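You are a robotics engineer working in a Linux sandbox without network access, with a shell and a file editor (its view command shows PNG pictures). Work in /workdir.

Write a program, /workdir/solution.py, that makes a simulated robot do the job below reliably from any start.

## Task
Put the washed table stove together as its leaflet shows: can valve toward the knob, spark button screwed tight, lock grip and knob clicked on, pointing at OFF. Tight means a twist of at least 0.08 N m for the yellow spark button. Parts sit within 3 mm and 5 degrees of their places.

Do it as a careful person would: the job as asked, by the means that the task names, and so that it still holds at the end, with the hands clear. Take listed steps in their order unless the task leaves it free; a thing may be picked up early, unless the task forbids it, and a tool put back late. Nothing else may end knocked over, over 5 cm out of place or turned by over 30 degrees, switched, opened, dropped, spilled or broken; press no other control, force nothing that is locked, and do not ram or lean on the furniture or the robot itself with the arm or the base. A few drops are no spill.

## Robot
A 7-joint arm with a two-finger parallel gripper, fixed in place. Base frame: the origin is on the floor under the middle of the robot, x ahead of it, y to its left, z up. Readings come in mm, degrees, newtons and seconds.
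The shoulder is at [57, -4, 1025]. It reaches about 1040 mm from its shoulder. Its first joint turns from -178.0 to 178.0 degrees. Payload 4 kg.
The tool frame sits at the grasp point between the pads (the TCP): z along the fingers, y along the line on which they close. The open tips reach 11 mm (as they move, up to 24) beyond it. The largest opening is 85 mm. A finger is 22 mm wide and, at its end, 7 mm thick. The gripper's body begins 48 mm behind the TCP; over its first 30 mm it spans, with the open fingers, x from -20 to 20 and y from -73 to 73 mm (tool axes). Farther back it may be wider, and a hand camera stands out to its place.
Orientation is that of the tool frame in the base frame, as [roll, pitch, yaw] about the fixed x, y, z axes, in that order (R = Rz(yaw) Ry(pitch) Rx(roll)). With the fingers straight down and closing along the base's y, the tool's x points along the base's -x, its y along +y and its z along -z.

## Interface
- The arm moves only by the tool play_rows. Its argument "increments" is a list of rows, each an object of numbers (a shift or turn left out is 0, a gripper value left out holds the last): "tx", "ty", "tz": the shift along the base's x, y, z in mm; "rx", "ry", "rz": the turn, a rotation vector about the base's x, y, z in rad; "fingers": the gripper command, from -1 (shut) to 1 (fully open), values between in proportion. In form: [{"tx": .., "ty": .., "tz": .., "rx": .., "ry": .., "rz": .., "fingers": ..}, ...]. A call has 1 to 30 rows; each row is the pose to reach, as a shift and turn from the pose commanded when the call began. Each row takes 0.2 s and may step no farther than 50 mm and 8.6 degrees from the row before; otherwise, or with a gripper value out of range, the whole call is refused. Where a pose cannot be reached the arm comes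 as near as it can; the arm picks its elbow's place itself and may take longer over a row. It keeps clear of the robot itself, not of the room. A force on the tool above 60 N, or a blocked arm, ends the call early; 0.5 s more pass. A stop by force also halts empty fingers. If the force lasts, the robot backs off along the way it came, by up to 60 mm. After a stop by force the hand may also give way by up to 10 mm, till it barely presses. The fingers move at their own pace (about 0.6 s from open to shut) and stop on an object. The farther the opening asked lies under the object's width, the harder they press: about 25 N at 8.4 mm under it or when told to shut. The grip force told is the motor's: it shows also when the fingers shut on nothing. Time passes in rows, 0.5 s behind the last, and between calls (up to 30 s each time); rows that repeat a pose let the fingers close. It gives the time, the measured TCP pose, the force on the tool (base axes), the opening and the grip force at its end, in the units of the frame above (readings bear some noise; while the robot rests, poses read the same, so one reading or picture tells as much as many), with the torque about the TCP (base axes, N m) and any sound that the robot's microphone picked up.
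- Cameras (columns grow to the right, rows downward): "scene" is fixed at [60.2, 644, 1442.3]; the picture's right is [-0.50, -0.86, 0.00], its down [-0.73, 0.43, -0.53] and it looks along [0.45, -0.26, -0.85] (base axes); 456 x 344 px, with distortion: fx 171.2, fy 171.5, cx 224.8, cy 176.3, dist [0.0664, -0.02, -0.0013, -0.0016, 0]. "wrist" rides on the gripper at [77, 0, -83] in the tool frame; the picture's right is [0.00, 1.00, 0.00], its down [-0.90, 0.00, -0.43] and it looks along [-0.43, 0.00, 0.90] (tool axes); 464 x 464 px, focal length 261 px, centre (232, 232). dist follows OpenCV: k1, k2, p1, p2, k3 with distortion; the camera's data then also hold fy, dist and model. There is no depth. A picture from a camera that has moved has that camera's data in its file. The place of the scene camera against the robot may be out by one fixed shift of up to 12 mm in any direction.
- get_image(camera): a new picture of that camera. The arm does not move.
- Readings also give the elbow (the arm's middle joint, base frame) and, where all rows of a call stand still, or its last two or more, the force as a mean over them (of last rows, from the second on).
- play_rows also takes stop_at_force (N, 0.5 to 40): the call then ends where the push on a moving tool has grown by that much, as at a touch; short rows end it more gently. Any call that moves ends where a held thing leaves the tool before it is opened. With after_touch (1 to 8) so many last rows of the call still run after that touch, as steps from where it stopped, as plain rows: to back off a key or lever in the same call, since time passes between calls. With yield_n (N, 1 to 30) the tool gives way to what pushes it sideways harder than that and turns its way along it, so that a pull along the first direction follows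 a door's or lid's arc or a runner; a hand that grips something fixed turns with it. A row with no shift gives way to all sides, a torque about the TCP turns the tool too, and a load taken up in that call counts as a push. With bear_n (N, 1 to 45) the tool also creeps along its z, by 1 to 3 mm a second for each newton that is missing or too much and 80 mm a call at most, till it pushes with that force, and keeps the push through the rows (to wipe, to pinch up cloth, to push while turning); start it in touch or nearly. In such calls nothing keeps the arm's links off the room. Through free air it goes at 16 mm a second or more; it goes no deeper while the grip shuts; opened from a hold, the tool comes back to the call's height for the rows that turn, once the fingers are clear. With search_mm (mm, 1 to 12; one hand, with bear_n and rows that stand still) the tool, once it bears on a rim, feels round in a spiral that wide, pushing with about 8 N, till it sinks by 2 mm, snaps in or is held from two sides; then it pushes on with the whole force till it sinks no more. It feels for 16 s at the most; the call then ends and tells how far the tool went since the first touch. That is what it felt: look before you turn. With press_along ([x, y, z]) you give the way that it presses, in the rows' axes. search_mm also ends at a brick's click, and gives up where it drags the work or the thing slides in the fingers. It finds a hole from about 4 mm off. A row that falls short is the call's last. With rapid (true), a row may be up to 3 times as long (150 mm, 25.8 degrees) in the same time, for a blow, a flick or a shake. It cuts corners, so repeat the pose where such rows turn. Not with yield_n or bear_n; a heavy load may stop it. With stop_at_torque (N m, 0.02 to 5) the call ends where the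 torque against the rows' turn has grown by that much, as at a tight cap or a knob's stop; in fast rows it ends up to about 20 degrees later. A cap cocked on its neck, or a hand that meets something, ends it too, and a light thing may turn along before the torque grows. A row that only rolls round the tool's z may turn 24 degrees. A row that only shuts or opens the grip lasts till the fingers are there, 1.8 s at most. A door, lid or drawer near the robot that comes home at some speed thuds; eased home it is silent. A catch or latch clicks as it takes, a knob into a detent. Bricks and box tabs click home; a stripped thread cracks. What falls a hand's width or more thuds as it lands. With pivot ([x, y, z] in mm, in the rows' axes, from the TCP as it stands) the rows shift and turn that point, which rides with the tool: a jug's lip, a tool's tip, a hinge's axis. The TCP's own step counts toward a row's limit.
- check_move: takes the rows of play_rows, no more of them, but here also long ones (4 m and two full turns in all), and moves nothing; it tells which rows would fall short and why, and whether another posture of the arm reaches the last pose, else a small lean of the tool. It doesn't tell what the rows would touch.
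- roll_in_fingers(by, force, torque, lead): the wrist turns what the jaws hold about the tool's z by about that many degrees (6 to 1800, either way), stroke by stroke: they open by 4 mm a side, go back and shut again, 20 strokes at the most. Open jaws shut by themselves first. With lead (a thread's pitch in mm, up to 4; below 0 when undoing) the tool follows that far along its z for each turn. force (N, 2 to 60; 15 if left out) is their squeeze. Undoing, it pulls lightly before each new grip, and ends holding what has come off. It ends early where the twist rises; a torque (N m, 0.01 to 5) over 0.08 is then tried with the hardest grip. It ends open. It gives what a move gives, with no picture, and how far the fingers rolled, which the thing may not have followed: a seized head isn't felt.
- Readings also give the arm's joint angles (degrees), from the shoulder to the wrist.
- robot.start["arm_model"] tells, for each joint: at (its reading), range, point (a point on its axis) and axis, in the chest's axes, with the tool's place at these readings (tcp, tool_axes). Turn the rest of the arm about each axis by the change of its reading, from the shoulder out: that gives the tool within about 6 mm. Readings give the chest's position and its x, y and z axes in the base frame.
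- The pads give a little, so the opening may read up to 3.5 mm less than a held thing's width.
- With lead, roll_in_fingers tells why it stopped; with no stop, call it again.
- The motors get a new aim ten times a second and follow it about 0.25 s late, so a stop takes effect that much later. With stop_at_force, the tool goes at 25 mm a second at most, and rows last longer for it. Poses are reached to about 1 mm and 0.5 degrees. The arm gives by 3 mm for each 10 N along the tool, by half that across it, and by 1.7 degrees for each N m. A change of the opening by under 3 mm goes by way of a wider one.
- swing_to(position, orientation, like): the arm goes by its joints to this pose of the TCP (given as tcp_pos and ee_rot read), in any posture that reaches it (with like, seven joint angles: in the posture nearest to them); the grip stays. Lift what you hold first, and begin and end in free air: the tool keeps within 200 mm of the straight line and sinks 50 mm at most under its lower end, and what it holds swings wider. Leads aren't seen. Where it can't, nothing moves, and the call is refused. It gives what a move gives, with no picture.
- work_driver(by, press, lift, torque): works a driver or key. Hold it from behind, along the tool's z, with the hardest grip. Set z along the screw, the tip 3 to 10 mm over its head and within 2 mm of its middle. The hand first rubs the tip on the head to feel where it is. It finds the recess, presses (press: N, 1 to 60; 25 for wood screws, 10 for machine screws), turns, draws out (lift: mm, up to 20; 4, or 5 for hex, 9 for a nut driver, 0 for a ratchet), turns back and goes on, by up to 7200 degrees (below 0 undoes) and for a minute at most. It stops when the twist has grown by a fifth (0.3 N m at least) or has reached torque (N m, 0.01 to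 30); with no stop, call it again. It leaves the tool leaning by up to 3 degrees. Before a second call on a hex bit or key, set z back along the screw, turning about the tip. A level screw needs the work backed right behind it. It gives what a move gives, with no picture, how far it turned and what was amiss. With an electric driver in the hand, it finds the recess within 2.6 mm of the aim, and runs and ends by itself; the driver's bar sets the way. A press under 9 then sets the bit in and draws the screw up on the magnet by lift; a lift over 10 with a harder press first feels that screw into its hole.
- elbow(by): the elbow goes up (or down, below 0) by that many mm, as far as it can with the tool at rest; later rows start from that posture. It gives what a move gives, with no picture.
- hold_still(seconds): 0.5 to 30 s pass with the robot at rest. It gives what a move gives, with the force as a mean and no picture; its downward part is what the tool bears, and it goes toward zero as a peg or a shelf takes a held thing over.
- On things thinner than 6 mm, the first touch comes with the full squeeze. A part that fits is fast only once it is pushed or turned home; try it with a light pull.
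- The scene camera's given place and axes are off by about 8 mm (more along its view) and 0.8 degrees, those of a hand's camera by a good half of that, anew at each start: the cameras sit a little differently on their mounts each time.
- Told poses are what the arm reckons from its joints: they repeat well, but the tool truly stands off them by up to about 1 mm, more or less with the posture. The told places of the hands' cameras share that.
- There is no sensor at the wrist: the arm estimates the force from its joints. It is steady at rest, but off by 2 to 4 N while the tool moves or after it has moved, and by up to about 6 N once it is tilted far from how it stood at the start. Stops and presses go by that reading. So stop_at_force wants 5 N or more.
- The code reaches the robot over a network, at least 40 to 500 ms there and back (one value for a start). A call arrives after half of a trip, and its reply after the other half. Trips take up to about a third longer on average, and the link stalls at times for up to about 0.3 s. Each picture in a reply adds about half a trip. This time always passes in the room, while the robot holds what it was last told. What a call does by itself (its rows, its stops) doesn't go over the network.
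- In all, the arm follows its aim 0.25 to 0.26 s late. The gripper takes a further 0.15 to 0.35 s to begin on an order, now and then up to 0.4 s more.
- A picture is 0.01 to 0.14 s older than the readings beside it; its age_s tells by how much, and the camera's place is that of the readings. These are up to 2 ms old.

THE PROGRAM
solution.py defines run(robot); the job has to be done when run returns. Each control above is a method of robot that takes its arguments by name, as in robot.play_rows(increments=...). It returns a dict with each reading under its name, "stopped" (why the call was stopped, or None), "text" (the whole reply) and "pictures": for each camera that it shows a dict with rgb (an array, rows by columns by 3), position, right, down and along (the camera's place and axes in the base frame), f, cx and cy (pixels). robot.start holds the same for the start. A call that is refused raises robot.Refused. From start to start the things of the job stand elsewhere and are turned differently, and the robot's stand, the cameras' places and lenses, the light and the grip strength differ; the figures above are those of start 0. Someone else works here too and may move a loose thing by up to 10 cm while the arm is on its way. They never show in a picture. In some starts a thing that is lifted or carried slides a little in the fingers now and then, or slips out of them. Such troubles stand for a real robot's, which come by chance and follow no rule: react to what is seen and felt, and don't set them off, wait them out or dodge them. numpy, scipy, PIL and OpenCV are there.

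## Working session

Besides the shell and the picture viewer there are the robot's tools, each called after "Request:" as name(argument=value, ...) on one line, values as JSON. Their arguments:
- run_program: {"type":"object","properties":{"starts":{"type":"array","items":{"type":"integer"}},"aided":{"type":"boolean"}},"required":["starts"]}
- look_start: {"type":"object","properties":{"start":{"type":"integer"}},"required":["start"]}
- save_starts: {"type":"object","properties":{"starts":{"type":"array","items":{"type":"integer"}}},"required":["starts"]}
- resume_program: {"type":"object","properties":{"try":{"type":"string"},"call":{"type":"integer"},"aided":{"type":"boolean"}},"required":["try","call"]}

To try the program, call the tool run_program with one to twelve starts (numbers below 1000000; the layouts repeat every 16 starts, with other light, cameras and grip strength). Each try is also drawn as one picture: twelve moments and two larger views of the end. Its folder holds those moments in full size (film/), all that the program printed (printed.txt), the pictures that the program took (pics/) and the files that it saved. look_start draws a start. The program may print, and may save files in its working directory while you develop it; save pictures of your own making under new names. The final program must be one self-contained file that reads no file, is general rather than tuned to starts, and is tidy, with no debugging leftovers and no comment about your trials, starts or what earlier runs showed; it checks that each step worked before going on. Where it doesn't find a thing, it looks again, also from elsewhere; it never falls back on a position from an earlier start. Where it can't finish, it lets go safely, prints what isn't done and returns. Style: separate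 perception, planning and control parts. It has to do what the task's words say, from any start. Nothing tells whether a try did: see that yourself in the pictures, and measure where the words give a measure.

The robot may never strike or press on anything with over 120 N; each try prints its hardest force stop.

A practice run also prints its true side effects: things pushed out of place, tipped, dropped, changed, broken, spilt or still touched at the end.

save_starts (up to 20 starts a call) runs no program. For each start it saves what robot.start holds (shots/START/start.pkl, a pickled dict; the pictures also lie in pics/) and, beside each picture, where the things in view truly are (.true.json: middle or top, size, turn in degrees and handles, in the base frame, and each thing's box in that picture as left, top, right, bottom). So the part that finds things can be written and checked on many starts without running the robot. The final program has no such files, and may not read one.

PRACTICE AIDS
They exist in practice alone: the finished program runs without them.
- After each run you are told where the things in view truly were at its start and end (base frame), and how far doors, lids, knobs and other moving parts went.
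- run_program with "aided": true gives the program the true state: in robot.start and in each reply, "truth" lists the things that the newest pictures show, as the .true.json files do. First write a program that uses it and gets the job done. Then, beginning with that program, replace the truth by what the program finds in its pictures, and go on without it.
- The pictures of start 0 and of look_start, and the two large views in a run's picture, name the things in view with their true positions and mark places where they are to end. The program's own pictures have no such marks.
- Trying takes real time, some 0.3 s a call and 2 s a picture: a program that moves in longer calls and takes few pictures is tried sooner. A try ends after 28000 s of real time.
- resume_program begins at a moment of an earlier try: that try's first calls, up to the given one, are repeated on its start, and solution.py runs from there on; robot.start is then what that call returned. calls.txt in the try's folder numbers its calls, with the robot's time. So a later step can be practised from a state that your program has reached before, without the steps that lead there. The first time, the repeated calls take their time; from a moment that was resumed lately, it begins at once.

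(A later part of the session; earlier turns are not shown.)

```bash
cd /workdir && cat src/e_arm.py src/f_plan.py src/g_hand.py ex2.py tmp/dev.py tmp/t6.py
```

```text
# ======================================================================================
# Planning
# ======================================================================================

DOWN = turn(y=180)


class Arm:
    """The arm's kinematics with its elbow upright."""

    def __init__(self, start):
        model = start["arm_model"]
        points = np.array(model["point"]) @ np.array(start["chest axes"]) + start["chest position"]
        tcp = np.array(model["tcp"]) @ np.array(start["chest axes"]) + start["chest position"]
        self.shoulder = np.r_[points[0, :2], points[1, 2]]
        self.upper, self.fore = np.linalg.norm(points[3] - points[1]), np.linalg.norm(points[5] - points[3])
        self.hand = np.linalg.norm(tcp - points[5])
        self.longest, self.shortest = self.upper + self.fore - 7, 262.0

    def wrist(self, tool):
        return tool[:3, 3] - self.hand * tool[:3, 2] - self.shoulder

    def joints(self, tool):
        wrist = self.wrist(tool)
        cosine = (wrist @ wrist - self.upper ** 2 - self.fore ** 2) / (2 * self.upper * self.fore)
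        elbow = np.arccos(np.clip(cosine, -1, 1))
        lift = np.arctan2(np.hypot(*wrist[:2]), wrist[2]) - np.arctan2(self.fore * np.sin(elbow),
                                                                       self.upper + self.fore * np.cos(elbow))
        base, lift, elbow = np.degrees([np.arctan2(wrist[1], wrist[0]), lift, elbow])
        rest = turn(y=-lift - elbow) @ turn(z=-base) @ tool @ turn(z=180)
        fifth, seventh = -np.degrees(np.arctan2([rest[1, 2], rest[2, 1]], [rest[0, 2], -rest[2, 0]]))
        return np.array([base, lift, 0.0, elbow, fifth, tilt_of(rest), seventh])

    @staticmethod
    def orientation(joints):
        return (turn(z=joints[0]) @ turn(y=joints[1] + joints[3]) @ turn(z=-joints[4]) @ turn(y=joints[5])
                @ turn(z=180 - joints[6]))

    def strain(self, tool):
        """How near to its limits the arm is in this pose: 0 at ease, infinite out of reach."""
        length = np.linalg.norm(self.wrist(tool))
        if not self.shortest - 0.5 <= length <= self.longest + 0.5:
            return np.inf
        joints = self.joints(tool)
        room = np.array([(self.longest - length) / 35, (length - self.shortest) / 30, (125 - abs(joints[4])) / 40,
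                         (joints[5] - 14) / 18, (113 - joints[5]) / 10, (168 - abs(joints[6])) / 30])
        return np.inf if room.min() < -0.03 else float((np.maximum(1 - room, 0) ** 2).sum())

    def within_reach(self, tool):
        """The pose, moved level toward or away from the shoulder as far as the arm's length demands."""
        wrist = self.wrist(tool)
        length = np.clip(np.linalg.norm(wrist), self.shortest + 2, self.longest - 2)
        level = np.sqrt(max(length ** 2 - wrist[2] ** 2, 1.0))
        return shift(*(unit(wrist[:2]) * level - wrist[:2])) @ tool

    def bearing(self, point):
        return np.degrees(np.arctan2(*(point[:2] - self.shoulder[:2])[::-1]))


def between(a, b, step=40.0, turn_step=7.5):
    """Poses on the straight way from a to b, without a."""
    way, rotation = b[:3, 3] - a[:3, 3], rotation_vector(b @ inverse(a))
    count = max(1, int(np.ceil(max(np.linalg.norm(way) / step, np.linalg.norm(rotation) / turn_step))))
    upright = shift(*-a[:3, 3]) @ a
    return [shift(*(a[:3, 3] + way * k)) @ turn(*(rotation * k)) @ upright for k in np.arange(1, count + 1) / count]


def arch(arm, start, goal, height):
    """A way up to a height, across with the wrist turning the way that its joints allow, and down."""
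    first, last = (arm.within_reach(shift(z=max(height - end[2, 3], 0)) @ end) for end in (start, goal))
    joints = arm.joints(first), arm.joints(last)
    count = int(max(gap(first, last) / 38, np.abs(joints[1] - joints[0]).max() / 7)) + 1
    across = [arm.within_reach(shift(*(first[:3, 3] * (1 - k) + last[:3, 3] * k))
                               @ arm.orientation(joints[0] * (1 - k) + joints[1] * k))
              for k in np.arange(1, count) / count]
    corners = [start] + [first] * int(gap(start, first) > 2) + across + [last] * int(gap(last, goal) > 2) + [goal]
    return [pose for a, b in zip(corners, corners[1:]) for pose in between(a, b, 42.0, 8.2)]


Grip = namedtuple("Grip", "tool touch width wide loose cost")
Grip.__doc__ = """The tool and the middle of its touch in the part's frame, the part's width there, the openings for
coming to the part and for leaving it, and how poor a grip it is."""
Seat = namedtuple("Seat", "host pose entry drops")
Seat.__doc__ = """A part's pose in the frame of the thing that bears it, how far it sinks into that place, and the heights
from which it may be let go where the fingers cannot follow it."""
Plan = namedtuple("Plan", "cost grip seat drop")


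def pinches(point, headings, tilts, width, cost=0.0, wide=None, corner=0.0):
    """Grips whose finger tips reach a point of the part. At heading 0 they close along the part's y.

    A tilted tip brings its lower corner to the point, if that is to lie so far off the tip's middle.
    """
    for heading, flip, tilt in itertools.product(headings, (0, 180), tilts):
        tips = flat(*point, heading + flip) @ DOWN @ turn(y=tilt) @ shift(x=corner * np.clip(tilt / 20, -1, 1))
        yield Grip(tips @ shift(z=-tip_reach(width)), np.add(point, (0, 0, 5)), width, wide or min(width + 18, 85),
                   min(width + 5, 85), cost + (tilt / 40) ** 2)


def spread_of(most, step=5):
    return range(-most, most + 1, step)


def grips_for(kind):
    all_round = range(0, 180, 15)
    if kind is PAN:
        yield from pinches((0, 0, PAN_FLOOR + 1.2), all_round, spread_of(45), 79, corner=8)
    elif kind is HEAD:
        yield from pinches((0, 0, 19), range(0, 180, 10), spread_of(65), 53.5)
    elif kind is CAP:
        yield from pinches((0, 0, 7.5), all_round, spread_of(35), 51.5, corner=8)
    elif kind is RING:
        for heading in range(0, 360, 15):
            for height, cost in ((15, 0.0), (18, 0.6)):
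                point = carry(turn(z=heading), (0, 42, height))
                yield from pinches(point, [heading], spread_of(30), 4, cost, wide=22)
    elif kind is SUPPORT:
        yield from pinches((11, 0, 28), [0], spread_of(50), 11.5)
    elif kind is CRADLE:
        for side, (height, cost) in itertools.product((-1, 1), ((8, 0.0), (12, 0.5))):
            yield from pinches((side * 28, 0, height), [0], spread_of(30), 76, cost)
            for end in (-32, 32):
                yield from pinches((side * 28, end, height), [0], spread_of(30), 12, cost + 0.5)
    elif kind is CAN:
        for heading, lean, height in itertools.product(range(0, 360, 15), (50, 55, 60, 65, 70), (70, 80)):
            for flip in (0, 180):
                tips = flat(0, 0, height, heading) @ DOWN @ turn(y=lean) @ turn(z=flip) @ shift(z=7)
                yield Grip(tips @ shift(z=-tip_reach(65)), np.array([0, 0, height]), 65, 85, 70, 0.03 * (height - 70))
    elif kind is COVER:
        yield from pinches((0, 0, 31), [90], spread_of(50), 12, corner=10)
        yield from pinches((0, 0, 32), [0], spread_of(50), 50, 0.7, corner=6)
    elif kind is BATTERY:
        yield from pinches((0, 0, 40), all_round, spread_of(40), 14, corner=6)
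    elif kind is BUTTON:
        yield from pinches((0, 0, 13), all_round, [0], 27.6)
    elif kind is LOCK:
        yield from pinches((0, 0, 8), all_round, spread_of(30), 19.6, corner=6)
    elif kind is KNOB:
        yield from pinches((0, 0, 4), all_round, spread_of(30), 34, corner=6)


def seats_for(kind, world):
    """The places where the leaflet has this kind of part, in all the turns that are as good as each other."""
    def host(wanted):
        return next(thing for thing in world.things if thing.kind is wanted)

    case, any_way = world.case, [turn(z=yaw) for yaw in range(0, 360, 15)]
    if kind is PAN:
        return [Seat(case, flat(*BURNER_AT, DECK, yaw), 16, (0,)) for yaw in (0, 90, 180, 270)]
    if kind is HEAD:
        return [Seat(case, shift(*BURNER_AT, DECK) @ way, 16, (0,)) for way in any_way]
    if kind is CAP:
        return [Seat(host(HEAD), shift(z=28) @ way, 6, (0,)) for way in any_way]
    if kind is RING:
        return [Seat(host(PAN), shift(z=PAN_FLOOR) @ way, 6, (0, 2, 4)) for way in any_way]
    if kind is SUPPORT:
        return [Seat(host(PAN), turn(z=yaw) @ shift(66.8, 0, PAN_FLOOR), 12, (0,)) for yaw in (45, 135, 225, 315)]
    if kind is CRADLE:
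        return [Seat(case, flat(*BAY_AT, BAY_FLOOR, yaw), 55, (0, 4, 8, 12)) for yaw in (0, 180)]
    if kind is CAN:
        lying_in_bay = shift(*BAY_AT, 45.1) @ turn(x=90) @ shift(z=-64.8)
        return [Seat(case, lying_in_bay @ way, 52, (0, 4, 7, 10)) for way in any_way]
    if kind is COVER:
        return [Seat(case, flat(*BAY_AT, DECK, yaw), 20, (0,)) for yaw in (0, 180)]
    if kind is BATTERY:
        return [Seat(case, shift(*TUBE_AT, 20) @ way, 48, (11, 13, 15)) for way in any_way]
    if kind is BUTTON:
        return [Seat(case, shift(*TUBE_AT, 60) @ way, 12, (0,)) for way in any_way]
    if kind is LOCK:
        return [Seat(case, shift(*LOCK_AT, 59) @ way, 13, (0,)) for way in any_way]
    return [Seat(case, flat(*KNOB_AT, 59, -90), 13, (0,))]


def seated(seat, drop=0.0):
    """The pose of a part in its seat, or so far above it."""
    return shift(z=drop) @ seat.host.pose @ seat.pose


class Planner:
    """Chooses grips and ways that the arm can reach and that keep clear of everything on the table."""

    def __init__(self, arm, world):
        self.arm, self.world = arm, world

    @staticmethod
    def apart(shape, points, pose, things):
        """How far a shape, with these points on it, keeps from the things."""
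        least, placed = 50.0, carry(pose, points)
        for thing in things:
            near = placed[np.linalg.norm(placed - thing.middle, axis=1) < thing.kind.radius + least]
            if len(near):
                least = min(least, thing.kind.shape.distance(carry(inverse(thing.pose), near)).min(),
                            shape.distance(carry(inverse(pose) @ thing.pose, thing.kind.shape.points)).min())
        return least

    def clearance(self, tool, opening, things):
        return self.apart(*hand_bulk(round(opening)), tool, things)

    @staticmethod
    def risk(clearance, least, ample):
        return np.inf if clearance < least else 3 * max(0.0, (ample - clearance) / (ample - least)) ** 2

    def strain(self, tool, rise):
        return max(self.arm.strain(tool), self.arm.strain(shift(z=rise) @ tool))

    def pick_risk(self, thing, grip):
        tool, world = thing.pose @ grip.tool, self.world
        if carry(tool, hand_bulk(round(grip.width))[1])[:, 2].min() < world.table + 1.0:
            return np.inf
        room = world.room_for(carry(tool, hand_bulk(round(grip.wide))[1]))
        return (self.risk(self.clearance(tool, grip.wide, [thing]), 0.2, 1.0) + 0.15 * max(0.0, 15 - room)
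                + self.risk(self.clearance(tool, grip.wide, world.all_but(thing)), 1.0, 8.0))

    def place_risk(self, thing, grip, tool):
        others = self.world.all_but(thing)
        least = min(self.clearance(tool, opening, others) for opening in (grip.width, grip.loose))
        return self.risk(least, 0.0, 4.0) if thing.kind is not CAP else self.risk(least, -1.0, 0.0)

    def choose(self, thing, seats):
        """The cheapest way to grip a thing and bring it to one of the seats, or None. Dear checks come last."""
        def picked(plan):
            yield plan._replace(cost=plan.cost + self.pick_risk(thing, plan.grip))

        def reached(plan):
            for seat in seats:
                tool = seated(seat) @ plan.grip.tool
                key = (plan.grip.width, *np.rint(tool[:3] * [20, 20, 20, 0.5] + 0.123).ravel())
                if tool[2, 2] < -0.4 and key not in tried:
                    tried.add(key)
                    strain = self.strain(tool, seat.entry + 20)
                    yield from (Plan(plan.cost + strain + 0.08 * drop, plan.grip, seat, drop) for drop in seat.drops)

        def placed(plan):
            tool = seated(plan.seat, plan.drop) @ plan.grip.tool
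            yield plan._replace(cost=plan.cost + self.place_risk(thing, plan.grip, tool))

        stages, order, tried = (picked, reached, placed), itertools.count(), set()
        heap = [(grip.cost + self.strain(tool, 50), next(order), 0, grip) for grip in grips_for(thing.kind)
                for tool in [thing.pose @ grip.tool] if tool[2, 2] < -0.3]
        heap = sorted((cost, k, 0, Plan(cost, grip, None, 0)) for cost, k, _, grip in heap if cost < np.inf)
        while heap:
            _, _, stage, plan = heapq.heappop(heap)
            if stage == len(stages):
                return plan
            for better in stages[stage](plan):
                if better.cost < np.inf:
                    heapq.heappush(heap, (better.cost, next(order), stage + 1, better))
        return None


# ======================================================================================
# Control
# ======================================================================================

class Hand:
    """Moves the tool through poses and keeps the newest readings."""

    def __init__(self, robot):
        self.robot, self.reading, self.sounds = robot, robot.start, []

    @property
    def pose(self):
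        pose = shift(*self.reading["tcp_pos"])
        pose[:3, :3] = Rotation.from_euler("xyz", self.reading["ee_rot"], degrees=True).as_matrix()
        return pose

    @property
    def opening(self):
        return self.reading["width"]

    @property
    def force(self):
        return np.array(self.reading["wrist_force"], float)

    def note(self, reply):
        self.reading = reply
        return reply["stopped"]

    def play(self, poses, opening=None, **options):
        """Plays the poses as rows; returns why the robot stopped, or None."""
        origin = self.pose
        for first in range(0, len(poses), 30):
            rows = []
            for pose in poses[first:first + 30]:
                change = np.r_[pose[:3, 3] - origin[:3, 3], np.radians(rotation_vector(pose @ inverse(origin)))]
                rows.append(dict(zip(("tx", "ty", "tz", "rx", "ry", "rz"), change.tolist())))
                if opening is not None:
                    rows[-1]["fingers"] = float(np.clip(opening / 42.5 - 1, -1, 1))
            stopped = self.note(self.robot.play_rows(increments=rows, **options))
            origin = poses[first + len(rows) - 1]
            if stopped or (first + 30 < len(poses) and gap(self.pose, origin) > 8):
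                return stopped or "short"
        return None

    def swing(self, goal, joints):
        angles = Rotation.from_matrix(goal[:3, :3]).as_euler("xyz", degrees=True)
        return self.note(self.robot.swing_to(position=goal[:3, 3].tolist(), orientation=angles.tolist(),
                                             like=joints.tolist()))

    def view(self):
        return View(self.robot.get_image(camera="wrist")["pictures"]["wrist"], self.pose, self.opening)
import pickle
def run(robot):
    hand=Hand(robot); arm=Arm(robot.start); shots=[]
    c=[t for t in robot.start['truth'] if 'case' in t['name']][0]; stove=flat(*c['centre'][:2],740,c['yaw'])
    p=robot.start['pictures']['wrist']; mount=inverse(hand.pose)@View(p,hand.pose,85).told
    def shot(tag):
        L=robot.get_image(camera='wrist'); pic=dict(L['pictures']['wrist'],tag=tag,truth=L['truth'])
        for k in ('tcp_pos','ee_rot','width','joint angles'): pic[k]=hand.reading[k]
        shots.append(pic)
    def aim(target,dist,lean,roll):
        b=arm.bearing(target)
        R=turn(z=b)@turn(y=-lean)@turn(z=180+roll)@DOWN; cam=R@mount
        return shift(*(target-dist*cam[:3,2]-cam[:3,3]))@R
    first=True
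    def go(T):
        nonlocal first
        if first: hand.swing(T,arm.joints(T)); first=False
        else: hand.play(arch(arm,hand.pose,T,0)+[T])
        print(np.round(arm.joints(T)),np.round(hand.reading['joint angles']),round(arm.strain(T),2),np.round(hand.pose[:3,3]-T[:3,3],1),np.round(rotation_vector(hand.pose@inverse(T)),1),hand.reading['stopped'],hand.reading['t'])
    for x,y in [(-50,-20),(-320,-20),(-320,-210),(-50,-210),(220,-210),(470,-210),(470,-20),(220,-20)]:
        tg=carry(stove,[x,y,0]); T=min((aim(tg,370,l,0) for l in (25,20,15,10,5,0,30,35)),key=lambda T:round(arm.strain(T),1))
        go(T); shot('survey')
    for roll,tg,d in ((100,(20,-20,60),210),(0,(60,-40,60),200),(-100,(-20,-20,60),210)):
        tg=carry(stove,tg); T=min((aim(tg,d,l,roll) for l in (0,5,10,15,20,25)),key=lambda T:round(arm.strain(T),1))
        go(T); shot('calib')
    pickle.dump(shots,open('shots.pkl','wb'))
import pickle,sys,os,glob
for f in ('a_geo','b_shape','c_see','d_find','e_arm','f_plan'): exec(open(f'/workdir/src/{f}.py').read())
np.set_printoptions(precision=2,suppress=True,linewidth=200)
def tool_of(s):
    T=shift(*s['tcp_pos']); T[:3,:3]=Rotation.from_euler('xyz',s['ee_rot'],degrees=True).as_matrix(); return T
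def loadv(run):
    V=[]
    for s in pickle.load(open(f'/workdir/runs/{run}/shots.pkl','rb')):
        v=View(s,tool_of(s),s['width']); v.tag=s.get('tag'); v.truth=s.get('truth'); V.append(v)
    return V
def tpose(v,name,i=0):
    t=[t for t in v.truth if name in t['name']][i]; return flat(t['centre'][0],t['centre'][1],740,t['yaw'])
def overlay(v,cam,items,sc=3,crop=None,gam=.75,size=None):
    P=[Trace(v,cam,s,p,[],2).pixels for s,p in items]; A=np.concatenate(P)
    if not len(A): A=np.array([[0.,0],[463,463]])
    if crop is None:
        c=(A.min(0)+A.max(0))/2; r=(A.max(0)-A.min(0)).max()/2+10
    else: c=np.array(crop[:2]);r=crop[2]
    if size: sc=size/(2*r)
    n=int(size or 2*r*sc); M=np.array([[sc,0,-(c[0]-r)*sc],[0,sc,-(c[1]-r)*sc]])
    im=cv2.warpAffine((255*(v.colour[:,:,::-1]/255)**gam).astype(np.uint8),M,(n,n),flags=cv2.INTER_CUBIC)
    for q in A: cv2.circle(im,tuple(((M@[*q,1])*16).astype(int).tolist()),14,(0,255,0),-1,cv2.LINE_AA,4)
    return im
def sheet(ims,cols,fn='/workdir/tmp/v.png'):
    ims=list(ims)
    while len(ims)%cols: ims.append(ims[0]*0)
    cv2.imwrite(fn,np.vstack([np.hstack(ims[i:i+cols]) for i in range(0,len(ims),cols)]))
class Frozen:
    "keeps the sample counts of a shape builder fixed while its dimensions change"
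    def __init__(s,build,d):
        s.build=build; s.counts=[]; old=Shape.count
        def rec(self,l): n=old(self,l); s.counts.append(n); return n
        Shape.count=rec; s.full=build(d); Shape.count=old
    def __call__(s,d):
        it=iter(s.counts); old=Shape.count,Shape.solid
        Shape.count=lambda self,l: next(it); Shape.solid=lambda self,c: self
        r=s.build(d); Shape.count,Shape.solid=old; return r
def dimfit(build,dims,free,obs,poses,mounts,fitmount=False,reaches=(5,3,2,1.5,1.5),psig=(3,3,.3,.05,.05,2),dsig=3.,verbose=True,viewsig=.3):
    "obs: (view,pose key,mount key)"
    dims=dict(dims); pk=list(poses); mk=list(mounts) if fitmount else []; poses=dict(poses); mounts=dict(mounts)
    sig=np.r_[[dsig]*len(free),np.tile(psig,len(pk)),np.tile([5,5,5,.6,.6,.6],len(mk)),[viewsig]*3*len(obs)]; x=np.zeros(len(sig))
    def un(x):
        d=dict(dims); d.update({k:dims[k]+x[i] for i,k in enumerate(free)}); o=len(free)
        P={k:poses[k]@twist(x[o+6*i:o+6*i+6]) for i,k in enumerate(pk)}; o+=6*len(pk)
        M=dict(mounts); M.update({k:mounts[k]@twist(x[o+6*i:o+6*i+6]) for i,k in enumerate(mk)}); o+=6*len(mk)
        return d,P,M,[shift(*x[o+3*i:o+3*i+3])@v.told@M[m] for i,(v,p,m) in enumerate(obs)]
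    for r in reaches:
        d,P,M,C=un(x); F=Frozen(build,d)
        T=[Trace(v,c,F.full,P[p],[],r+1) for (v,p,m),c in zip(obs,C)]
        eyes=[(inverse(P[p])@c)[:3,3] for (v,p,m),c in zip(obs,C)]
        def off(x,sh=None):
            d,P,M,C=un(x); sh=sh or F(d)
            return np.concatenate([t.offsets(inverse(c)@P[p],sh.edges_from(e)[0][t.keep]) for t,(v,p,m),c,e in zip(T,obs,C,eyes)])
        J=np.array([off(x+.02*e,None if i<len(free) else F.full)/.02 for i,e in enumerate(np.eye(len(x)))]).T
        dx=np.zeros(len(x)); sp=np.cumsum([len(t.points) for t in T])[:-1]
        for it in range(8):
            e=J@dx; pw=[t.peaks(a,r/2) for t,a in zip(T,np.split(e,sp))]; y=np.concatenate([a for a,b in pw]); w=np.concatenate([b for a,b in pw])
            w=w/(1+((y-e)/(r/3))**2)**2/.5**2
            Hs=J.T@(J*w[:,None])+np.diag(1/sig**2); dx=np.linalg.solve(Hs,J.T@(w*y)-x/sig**2)
        x=x+dx
    d,P,M,C=un(x); sd=np.sqrt(np.diag(np.linalg.inv(Hs)))
    if verbose:
        print('rms',np.sqrt((w*(y-e)**2).sum()/w.sum()),'n',len(y),'inl',np.mean(abs(y-e)<.6))
        print(' '.join(f'{k}={d[k]:.2f}({sd[i]:.2f})' for i,k in enumerate(free)))
        for k in pk: print(k,P[k][:3,3],rotation_vector(P[k]))
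        for k in mk: print('mount',k,M[k][:3,3],rotation_vector(M[k]))
    return d,P,M,C
def rect(v,cam,plane,r,size=450,grid=10,gam=.75):
    g=(np.arange(size)+.5)/size*2*r-r; X,Y=np.meshgrid(g,-g)
    px=v.pixels(carry(inverse(cam)@plane,np.stack([X,Y,X*0],-1))).astype(np.float32)
    im=cv2.remap((255*(v.colour[:,:,::-1]/255)**gam).astype(np.uint8),px[...,0],px[...,1],cv2.INTER_CUBIC)
    for a in np.arange(-(r//grid)*grid,r,grid):
        for b in np.arange(-(r//grid)*grid,r,grid):
            cv2.circle(im,(int((a+r)/2/r*size),int((r-b)/2/r*size)),3 if a==0 and b==0 else 1,(0,0,255),-1)
    return im
def side(cam,p):
    d=p-cam[:3,3]; return shift(*p)@turn(z=np.degrees(np.arctan2(d[1],d[0]))-90)@turn(x=90)

def survey(n): return loadv(glob.glob(f'/workdir/runs/00[678]_start{n}')[0].split('/')[-1])
KEY={'pan':PAN,'burner head':HEAD,'burner cap':CAP,'wind ring':RING,'pot support':SUPPORT,'cradle':CRADLE,'gas can':CAN,'can cover':COVER,'battery':BATTERY,'spark':BUTTON,'lock grip':LOCK,'gas knob':KNOB,'stove case':CASE,'drying':STAND}
def truths(V):
    out=[]
    for v in V:
        for t in v.truth:
            for k,K in KEY.items():
                if k in t['name'] and not any(K is K2 and np.linalg.norm(np.subtract(t['centre'],t2['centre']))<5 for K2,t2 in out): out.append((K,t))
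    return out
KINDS={k.name:k for k in KEY.values()}
def world_of(n):
    m,c,th,corner,room=pickle.load(open('/workdir/tmp/worlds.pkl','rb'))[n]
    W=World(m,c); W.things=[Thing(KINDS[k],p) for k,p in th]; W.corner,W.room=corner,room
    return W,Planner(Arm(pickle.load(open(f'/workdir/shots/{n}/start.pkl','rb'))),W)
from dev import *
import time
for k in (PAN,CAP,COVER):
    for g in list(grips_for(k))[:60:9]: print(k.name,round(tilt_of(g.tool@DOWN)),carry(g.tool,hand_bulk(round(g.width))[1])[:,2].min().round(1),end='; ')
    print()
for n in map(int,sys.argv[1:]):
    W,P=world_of(n); msg=[]; t0=time.time()
    for K in (PAN,HEAD,CAP,RING,SUPPORT,SUPPORT,SUPPORT,SUPPORT,CRADLE,CAN,COVER,BATTERY,BUTTON,LOCK,KNOB):
        th=[t for t in W.things if t.kind is K and not t.fitted][0]; seats=[s for s in seats_for(K,W) if not W.taken(K,seated(s),th) or K is not SUPPORT]
        t1=time.time(); p=P.choose(th,seats)
        if p is None: msg.append(f'{K.name.split()[-1]}:NONE'); th.pose=seated(seats[0])
        else:
            msg.append(f'{K.name.split()[-1][:4]}:{p.cost:.1f}/{tilt_of(th.pose@p.grip.tool@DOWN):.0f}'+(f'd{p.drop}' if p.drop else '')+(f'w{p.grip.width}' if K in(CRADLE,COVER) else '')+(f'[{time.time()-t1:.0f}s]' if time.time()-t1>2 else '')); th.pose=seated(p.seat)
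        th.fitted=True
    print(n,*msg,round(time.time()-t0),flush=True)
```

View /workdir/start0/pics/000_scene.png

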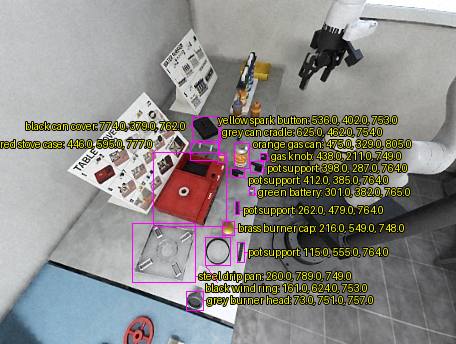

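```bash
cd /workdir && ls runs | tail -30; ls runs/006_start0 runs/006_start0/*/ | head -60; cat tmp/show.py tmp/t5.py tmp/t2.py; cat runs/006_start0/calls.txt | head -8; cat tmp/tab.py
```

```text
002_start8
003_start8
004_start8
005_start0
006_start0
006_start1
007_start2
007_start3
007_start4
007_start5
007_start6
007_start7
007_start8
008_start10
008_start11
008_start12
008_start13
008_start14
008_start15
008_start9
runs/006_start0:
calls.txt
film
film.png
pics
printed.txt
shots.pkl
solution.py

runs/006_start0/film/:
00_0s.png
01_8s.png
02_8s.png
03_13s.png
04_18s.png
05_18s.png
06_23s.png
07_23s.png
08_30s.png
09_38s.png
10_38s.png
11_39s.png

runs/006_start0/pics/:
000_scene.json
000_scene.png
000_wrist.json
000_wrist.png
003_wrist.json
003_wrist.png
005_wrist.json
005_wrist.png
008_wrist.json
008_wrist.png
010_wrist.json
010_wrist.png
013_wrist.json
013_wrist.png
015_wrist.json
015_wrist.png
018_wrist.json
018_wrist.png
020_wrist.json
020_wrist.png
023_wrist.json
023_wrist.png
025_wrist.json
025_wrist.png
028_wrist.json
028_wrist.png
import sys,pickle,cv2,numpy as np
# show.py run idx,idx,... scale cols [x0,y0,x1,y1]
S=pickle.load(open(sys.argv[1]+'/shots.pkl','rb'))
idx=[int(x) for x in sys.argv[2].split(',')] if sys.argv[2]!='all' else range(len(S))
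sc=float(sys.argv[3]); cols=int(sys.argv[4])
ims=[]
for i in idx:
    im=S[i]['rgb'][:,:,::-1]
    if len(sys.argv)>5:
        x0,y0,x1,y1=map(int,sys.argv[5].split(',')); im=im[y0:y1,x0:x1]
    im=cv2.resize(im,None,fx=sc,fy=sc,interpolation=cv2.INTER_CUBIC if sc>=1 else cv2.INTER_AREA)
    if len(sys.argv)>6: im=(255*(im/255.)**float(sys.argv[6])).astype(np.uint8)
    cv2.putText(im,f"{i} {S[i].get('tag','')}",(5,16),0,0.5,(0,255,255),1)
    ims.append(im)
while len(ims)%cols: ims.append(ims[0]*0)
cv2.imwrite('/workdir/tmp/v.png',np.vstack([np.hstack(ims[i:i+cols]) for i in range(0,len(ims),cols)]))
from dev import *
import time
ims=[];out={}
for n in range(16):
    V=survey(n); T=truths(V); W=World(*pickle.load(open('calib.pkl','rb'))[n]); t0=time.time()
    V=[W.adopt(v) for v in V]; W.take_stock(V); t1=time.time(); W.map_obstacles(V)
    msg=[]
    for K,t in T:
        if K is CASE: continue
        c=[th for th in W.things if th.kind is K and np.linalg.norm(th.middle-t['centre'])<3]
        if not c: msg.append(('MISS',K.name,[th.middle-t['centre'] for th in W.things if th.kind is K]))
        elif K is KNOB: msg.append(round(wrap(yaw_of(c[0].pose)-t['yaw']),1))
    print(n,[k.name for k in W.missing()],msg,round(t1-t0,1),round(time.time()-t1,1))
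    im=np.dstack([(W.room[k]<0)*255 for k in range(3)]).astype(np.uint8)
    for th in W.all_but():
        for q in carry(inverse(W.corner)@th.pose,th.kind.shape.points)[::2]: cv2.circle(im,(int(q[0]/3),int(q[1]/3)),0,(0,255,0))
    ims.append(im[::-1]); out[n]=(W.mount,W.case.pose,[(th.kind.name,th.pose) for th in W.things],W.corner,W.room)
pickle.dump(out,open('worlds.pkl','wb'))
sheet(ims,4)
from dev import *
import time
out={}
for n in range(16):
    V=survey(n); T=truths(V); c=[t for K,t in T if K is CASE][0]; t0=time.time()
    st=pickle.load(open(f'../shots/{n}/start.pkl','rb')); p=reddest_place(View(st['pictures']['scene'],np.eye(4),85),800)
    e=None if p is None else p[:2]-c['centre'][:2]
    p=reddest_place(V[0],800); case=find_case(V[0],p-[0,0,60]); t1=time.time()
    r=calibrate([V[i] for i in (0,7,9,8,10)],case)
    if r is None: print(n,'FAIL'); continue
    mount,stove=r; out[n]=r
    print(n,e,case[:3,3]-[*c['centre'][:2],740],stove[:3,3]-[*c['centre'][:2],740],rotation_vector(stove)-[0,0,c['yaw']],mount[:3,3],rotation_vector(mount),round(t1-t0,1),round(time.time()-t1,1))
pickle.dump(out,open('calib.pkl','wb'))
1 7.8 s swing_to
2 8.0 s get_image
3 10.6 s play_rows
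4 10.8 s get_image
5 12.9 s play_rows
6 13.2 s get_image
7 15.5 s play_rows
8 15.8 s get_image
import json,numpy as np
from collections import defaultdict
D=defaultdict(list)
for i in range(16):
    t=json.load(open(f'shots/{i}/pics/000_scene.true.json'))['things']
    c=[x for x in t if x['name']=='red stove case'][0]
    a=np.radians(c['yaw']);R=np.array([[np.cos(a),np.sin(a)],[-np.sin(a),np.cos(a)]])
    print(i,c['centre'],c['yaw'],len(t), 'robot in stove frame',(R@(np.array([57,0])-c['centre'][:2])).round())
    for x in t:
        if x is c: continue
        p=R@(np.array(x['centre'][:2])-c['centre'][:2])
        D[x['name']].append((i,int(p[0]),int(p[1]),x['centre'][2],int((x['yaw']-c['yaw']+180)%360-180),x['tilt'],x['size'],int(np.hypot(x['centre'][0]-57,x['centre'][1])),{k:v for k,v in x.items() if k not in('name','centre','size','yaw','tilt','foot_top_z','box')}))
for k,v in D.items():
    print(k)
    for r in v: print('   ',*r)
```

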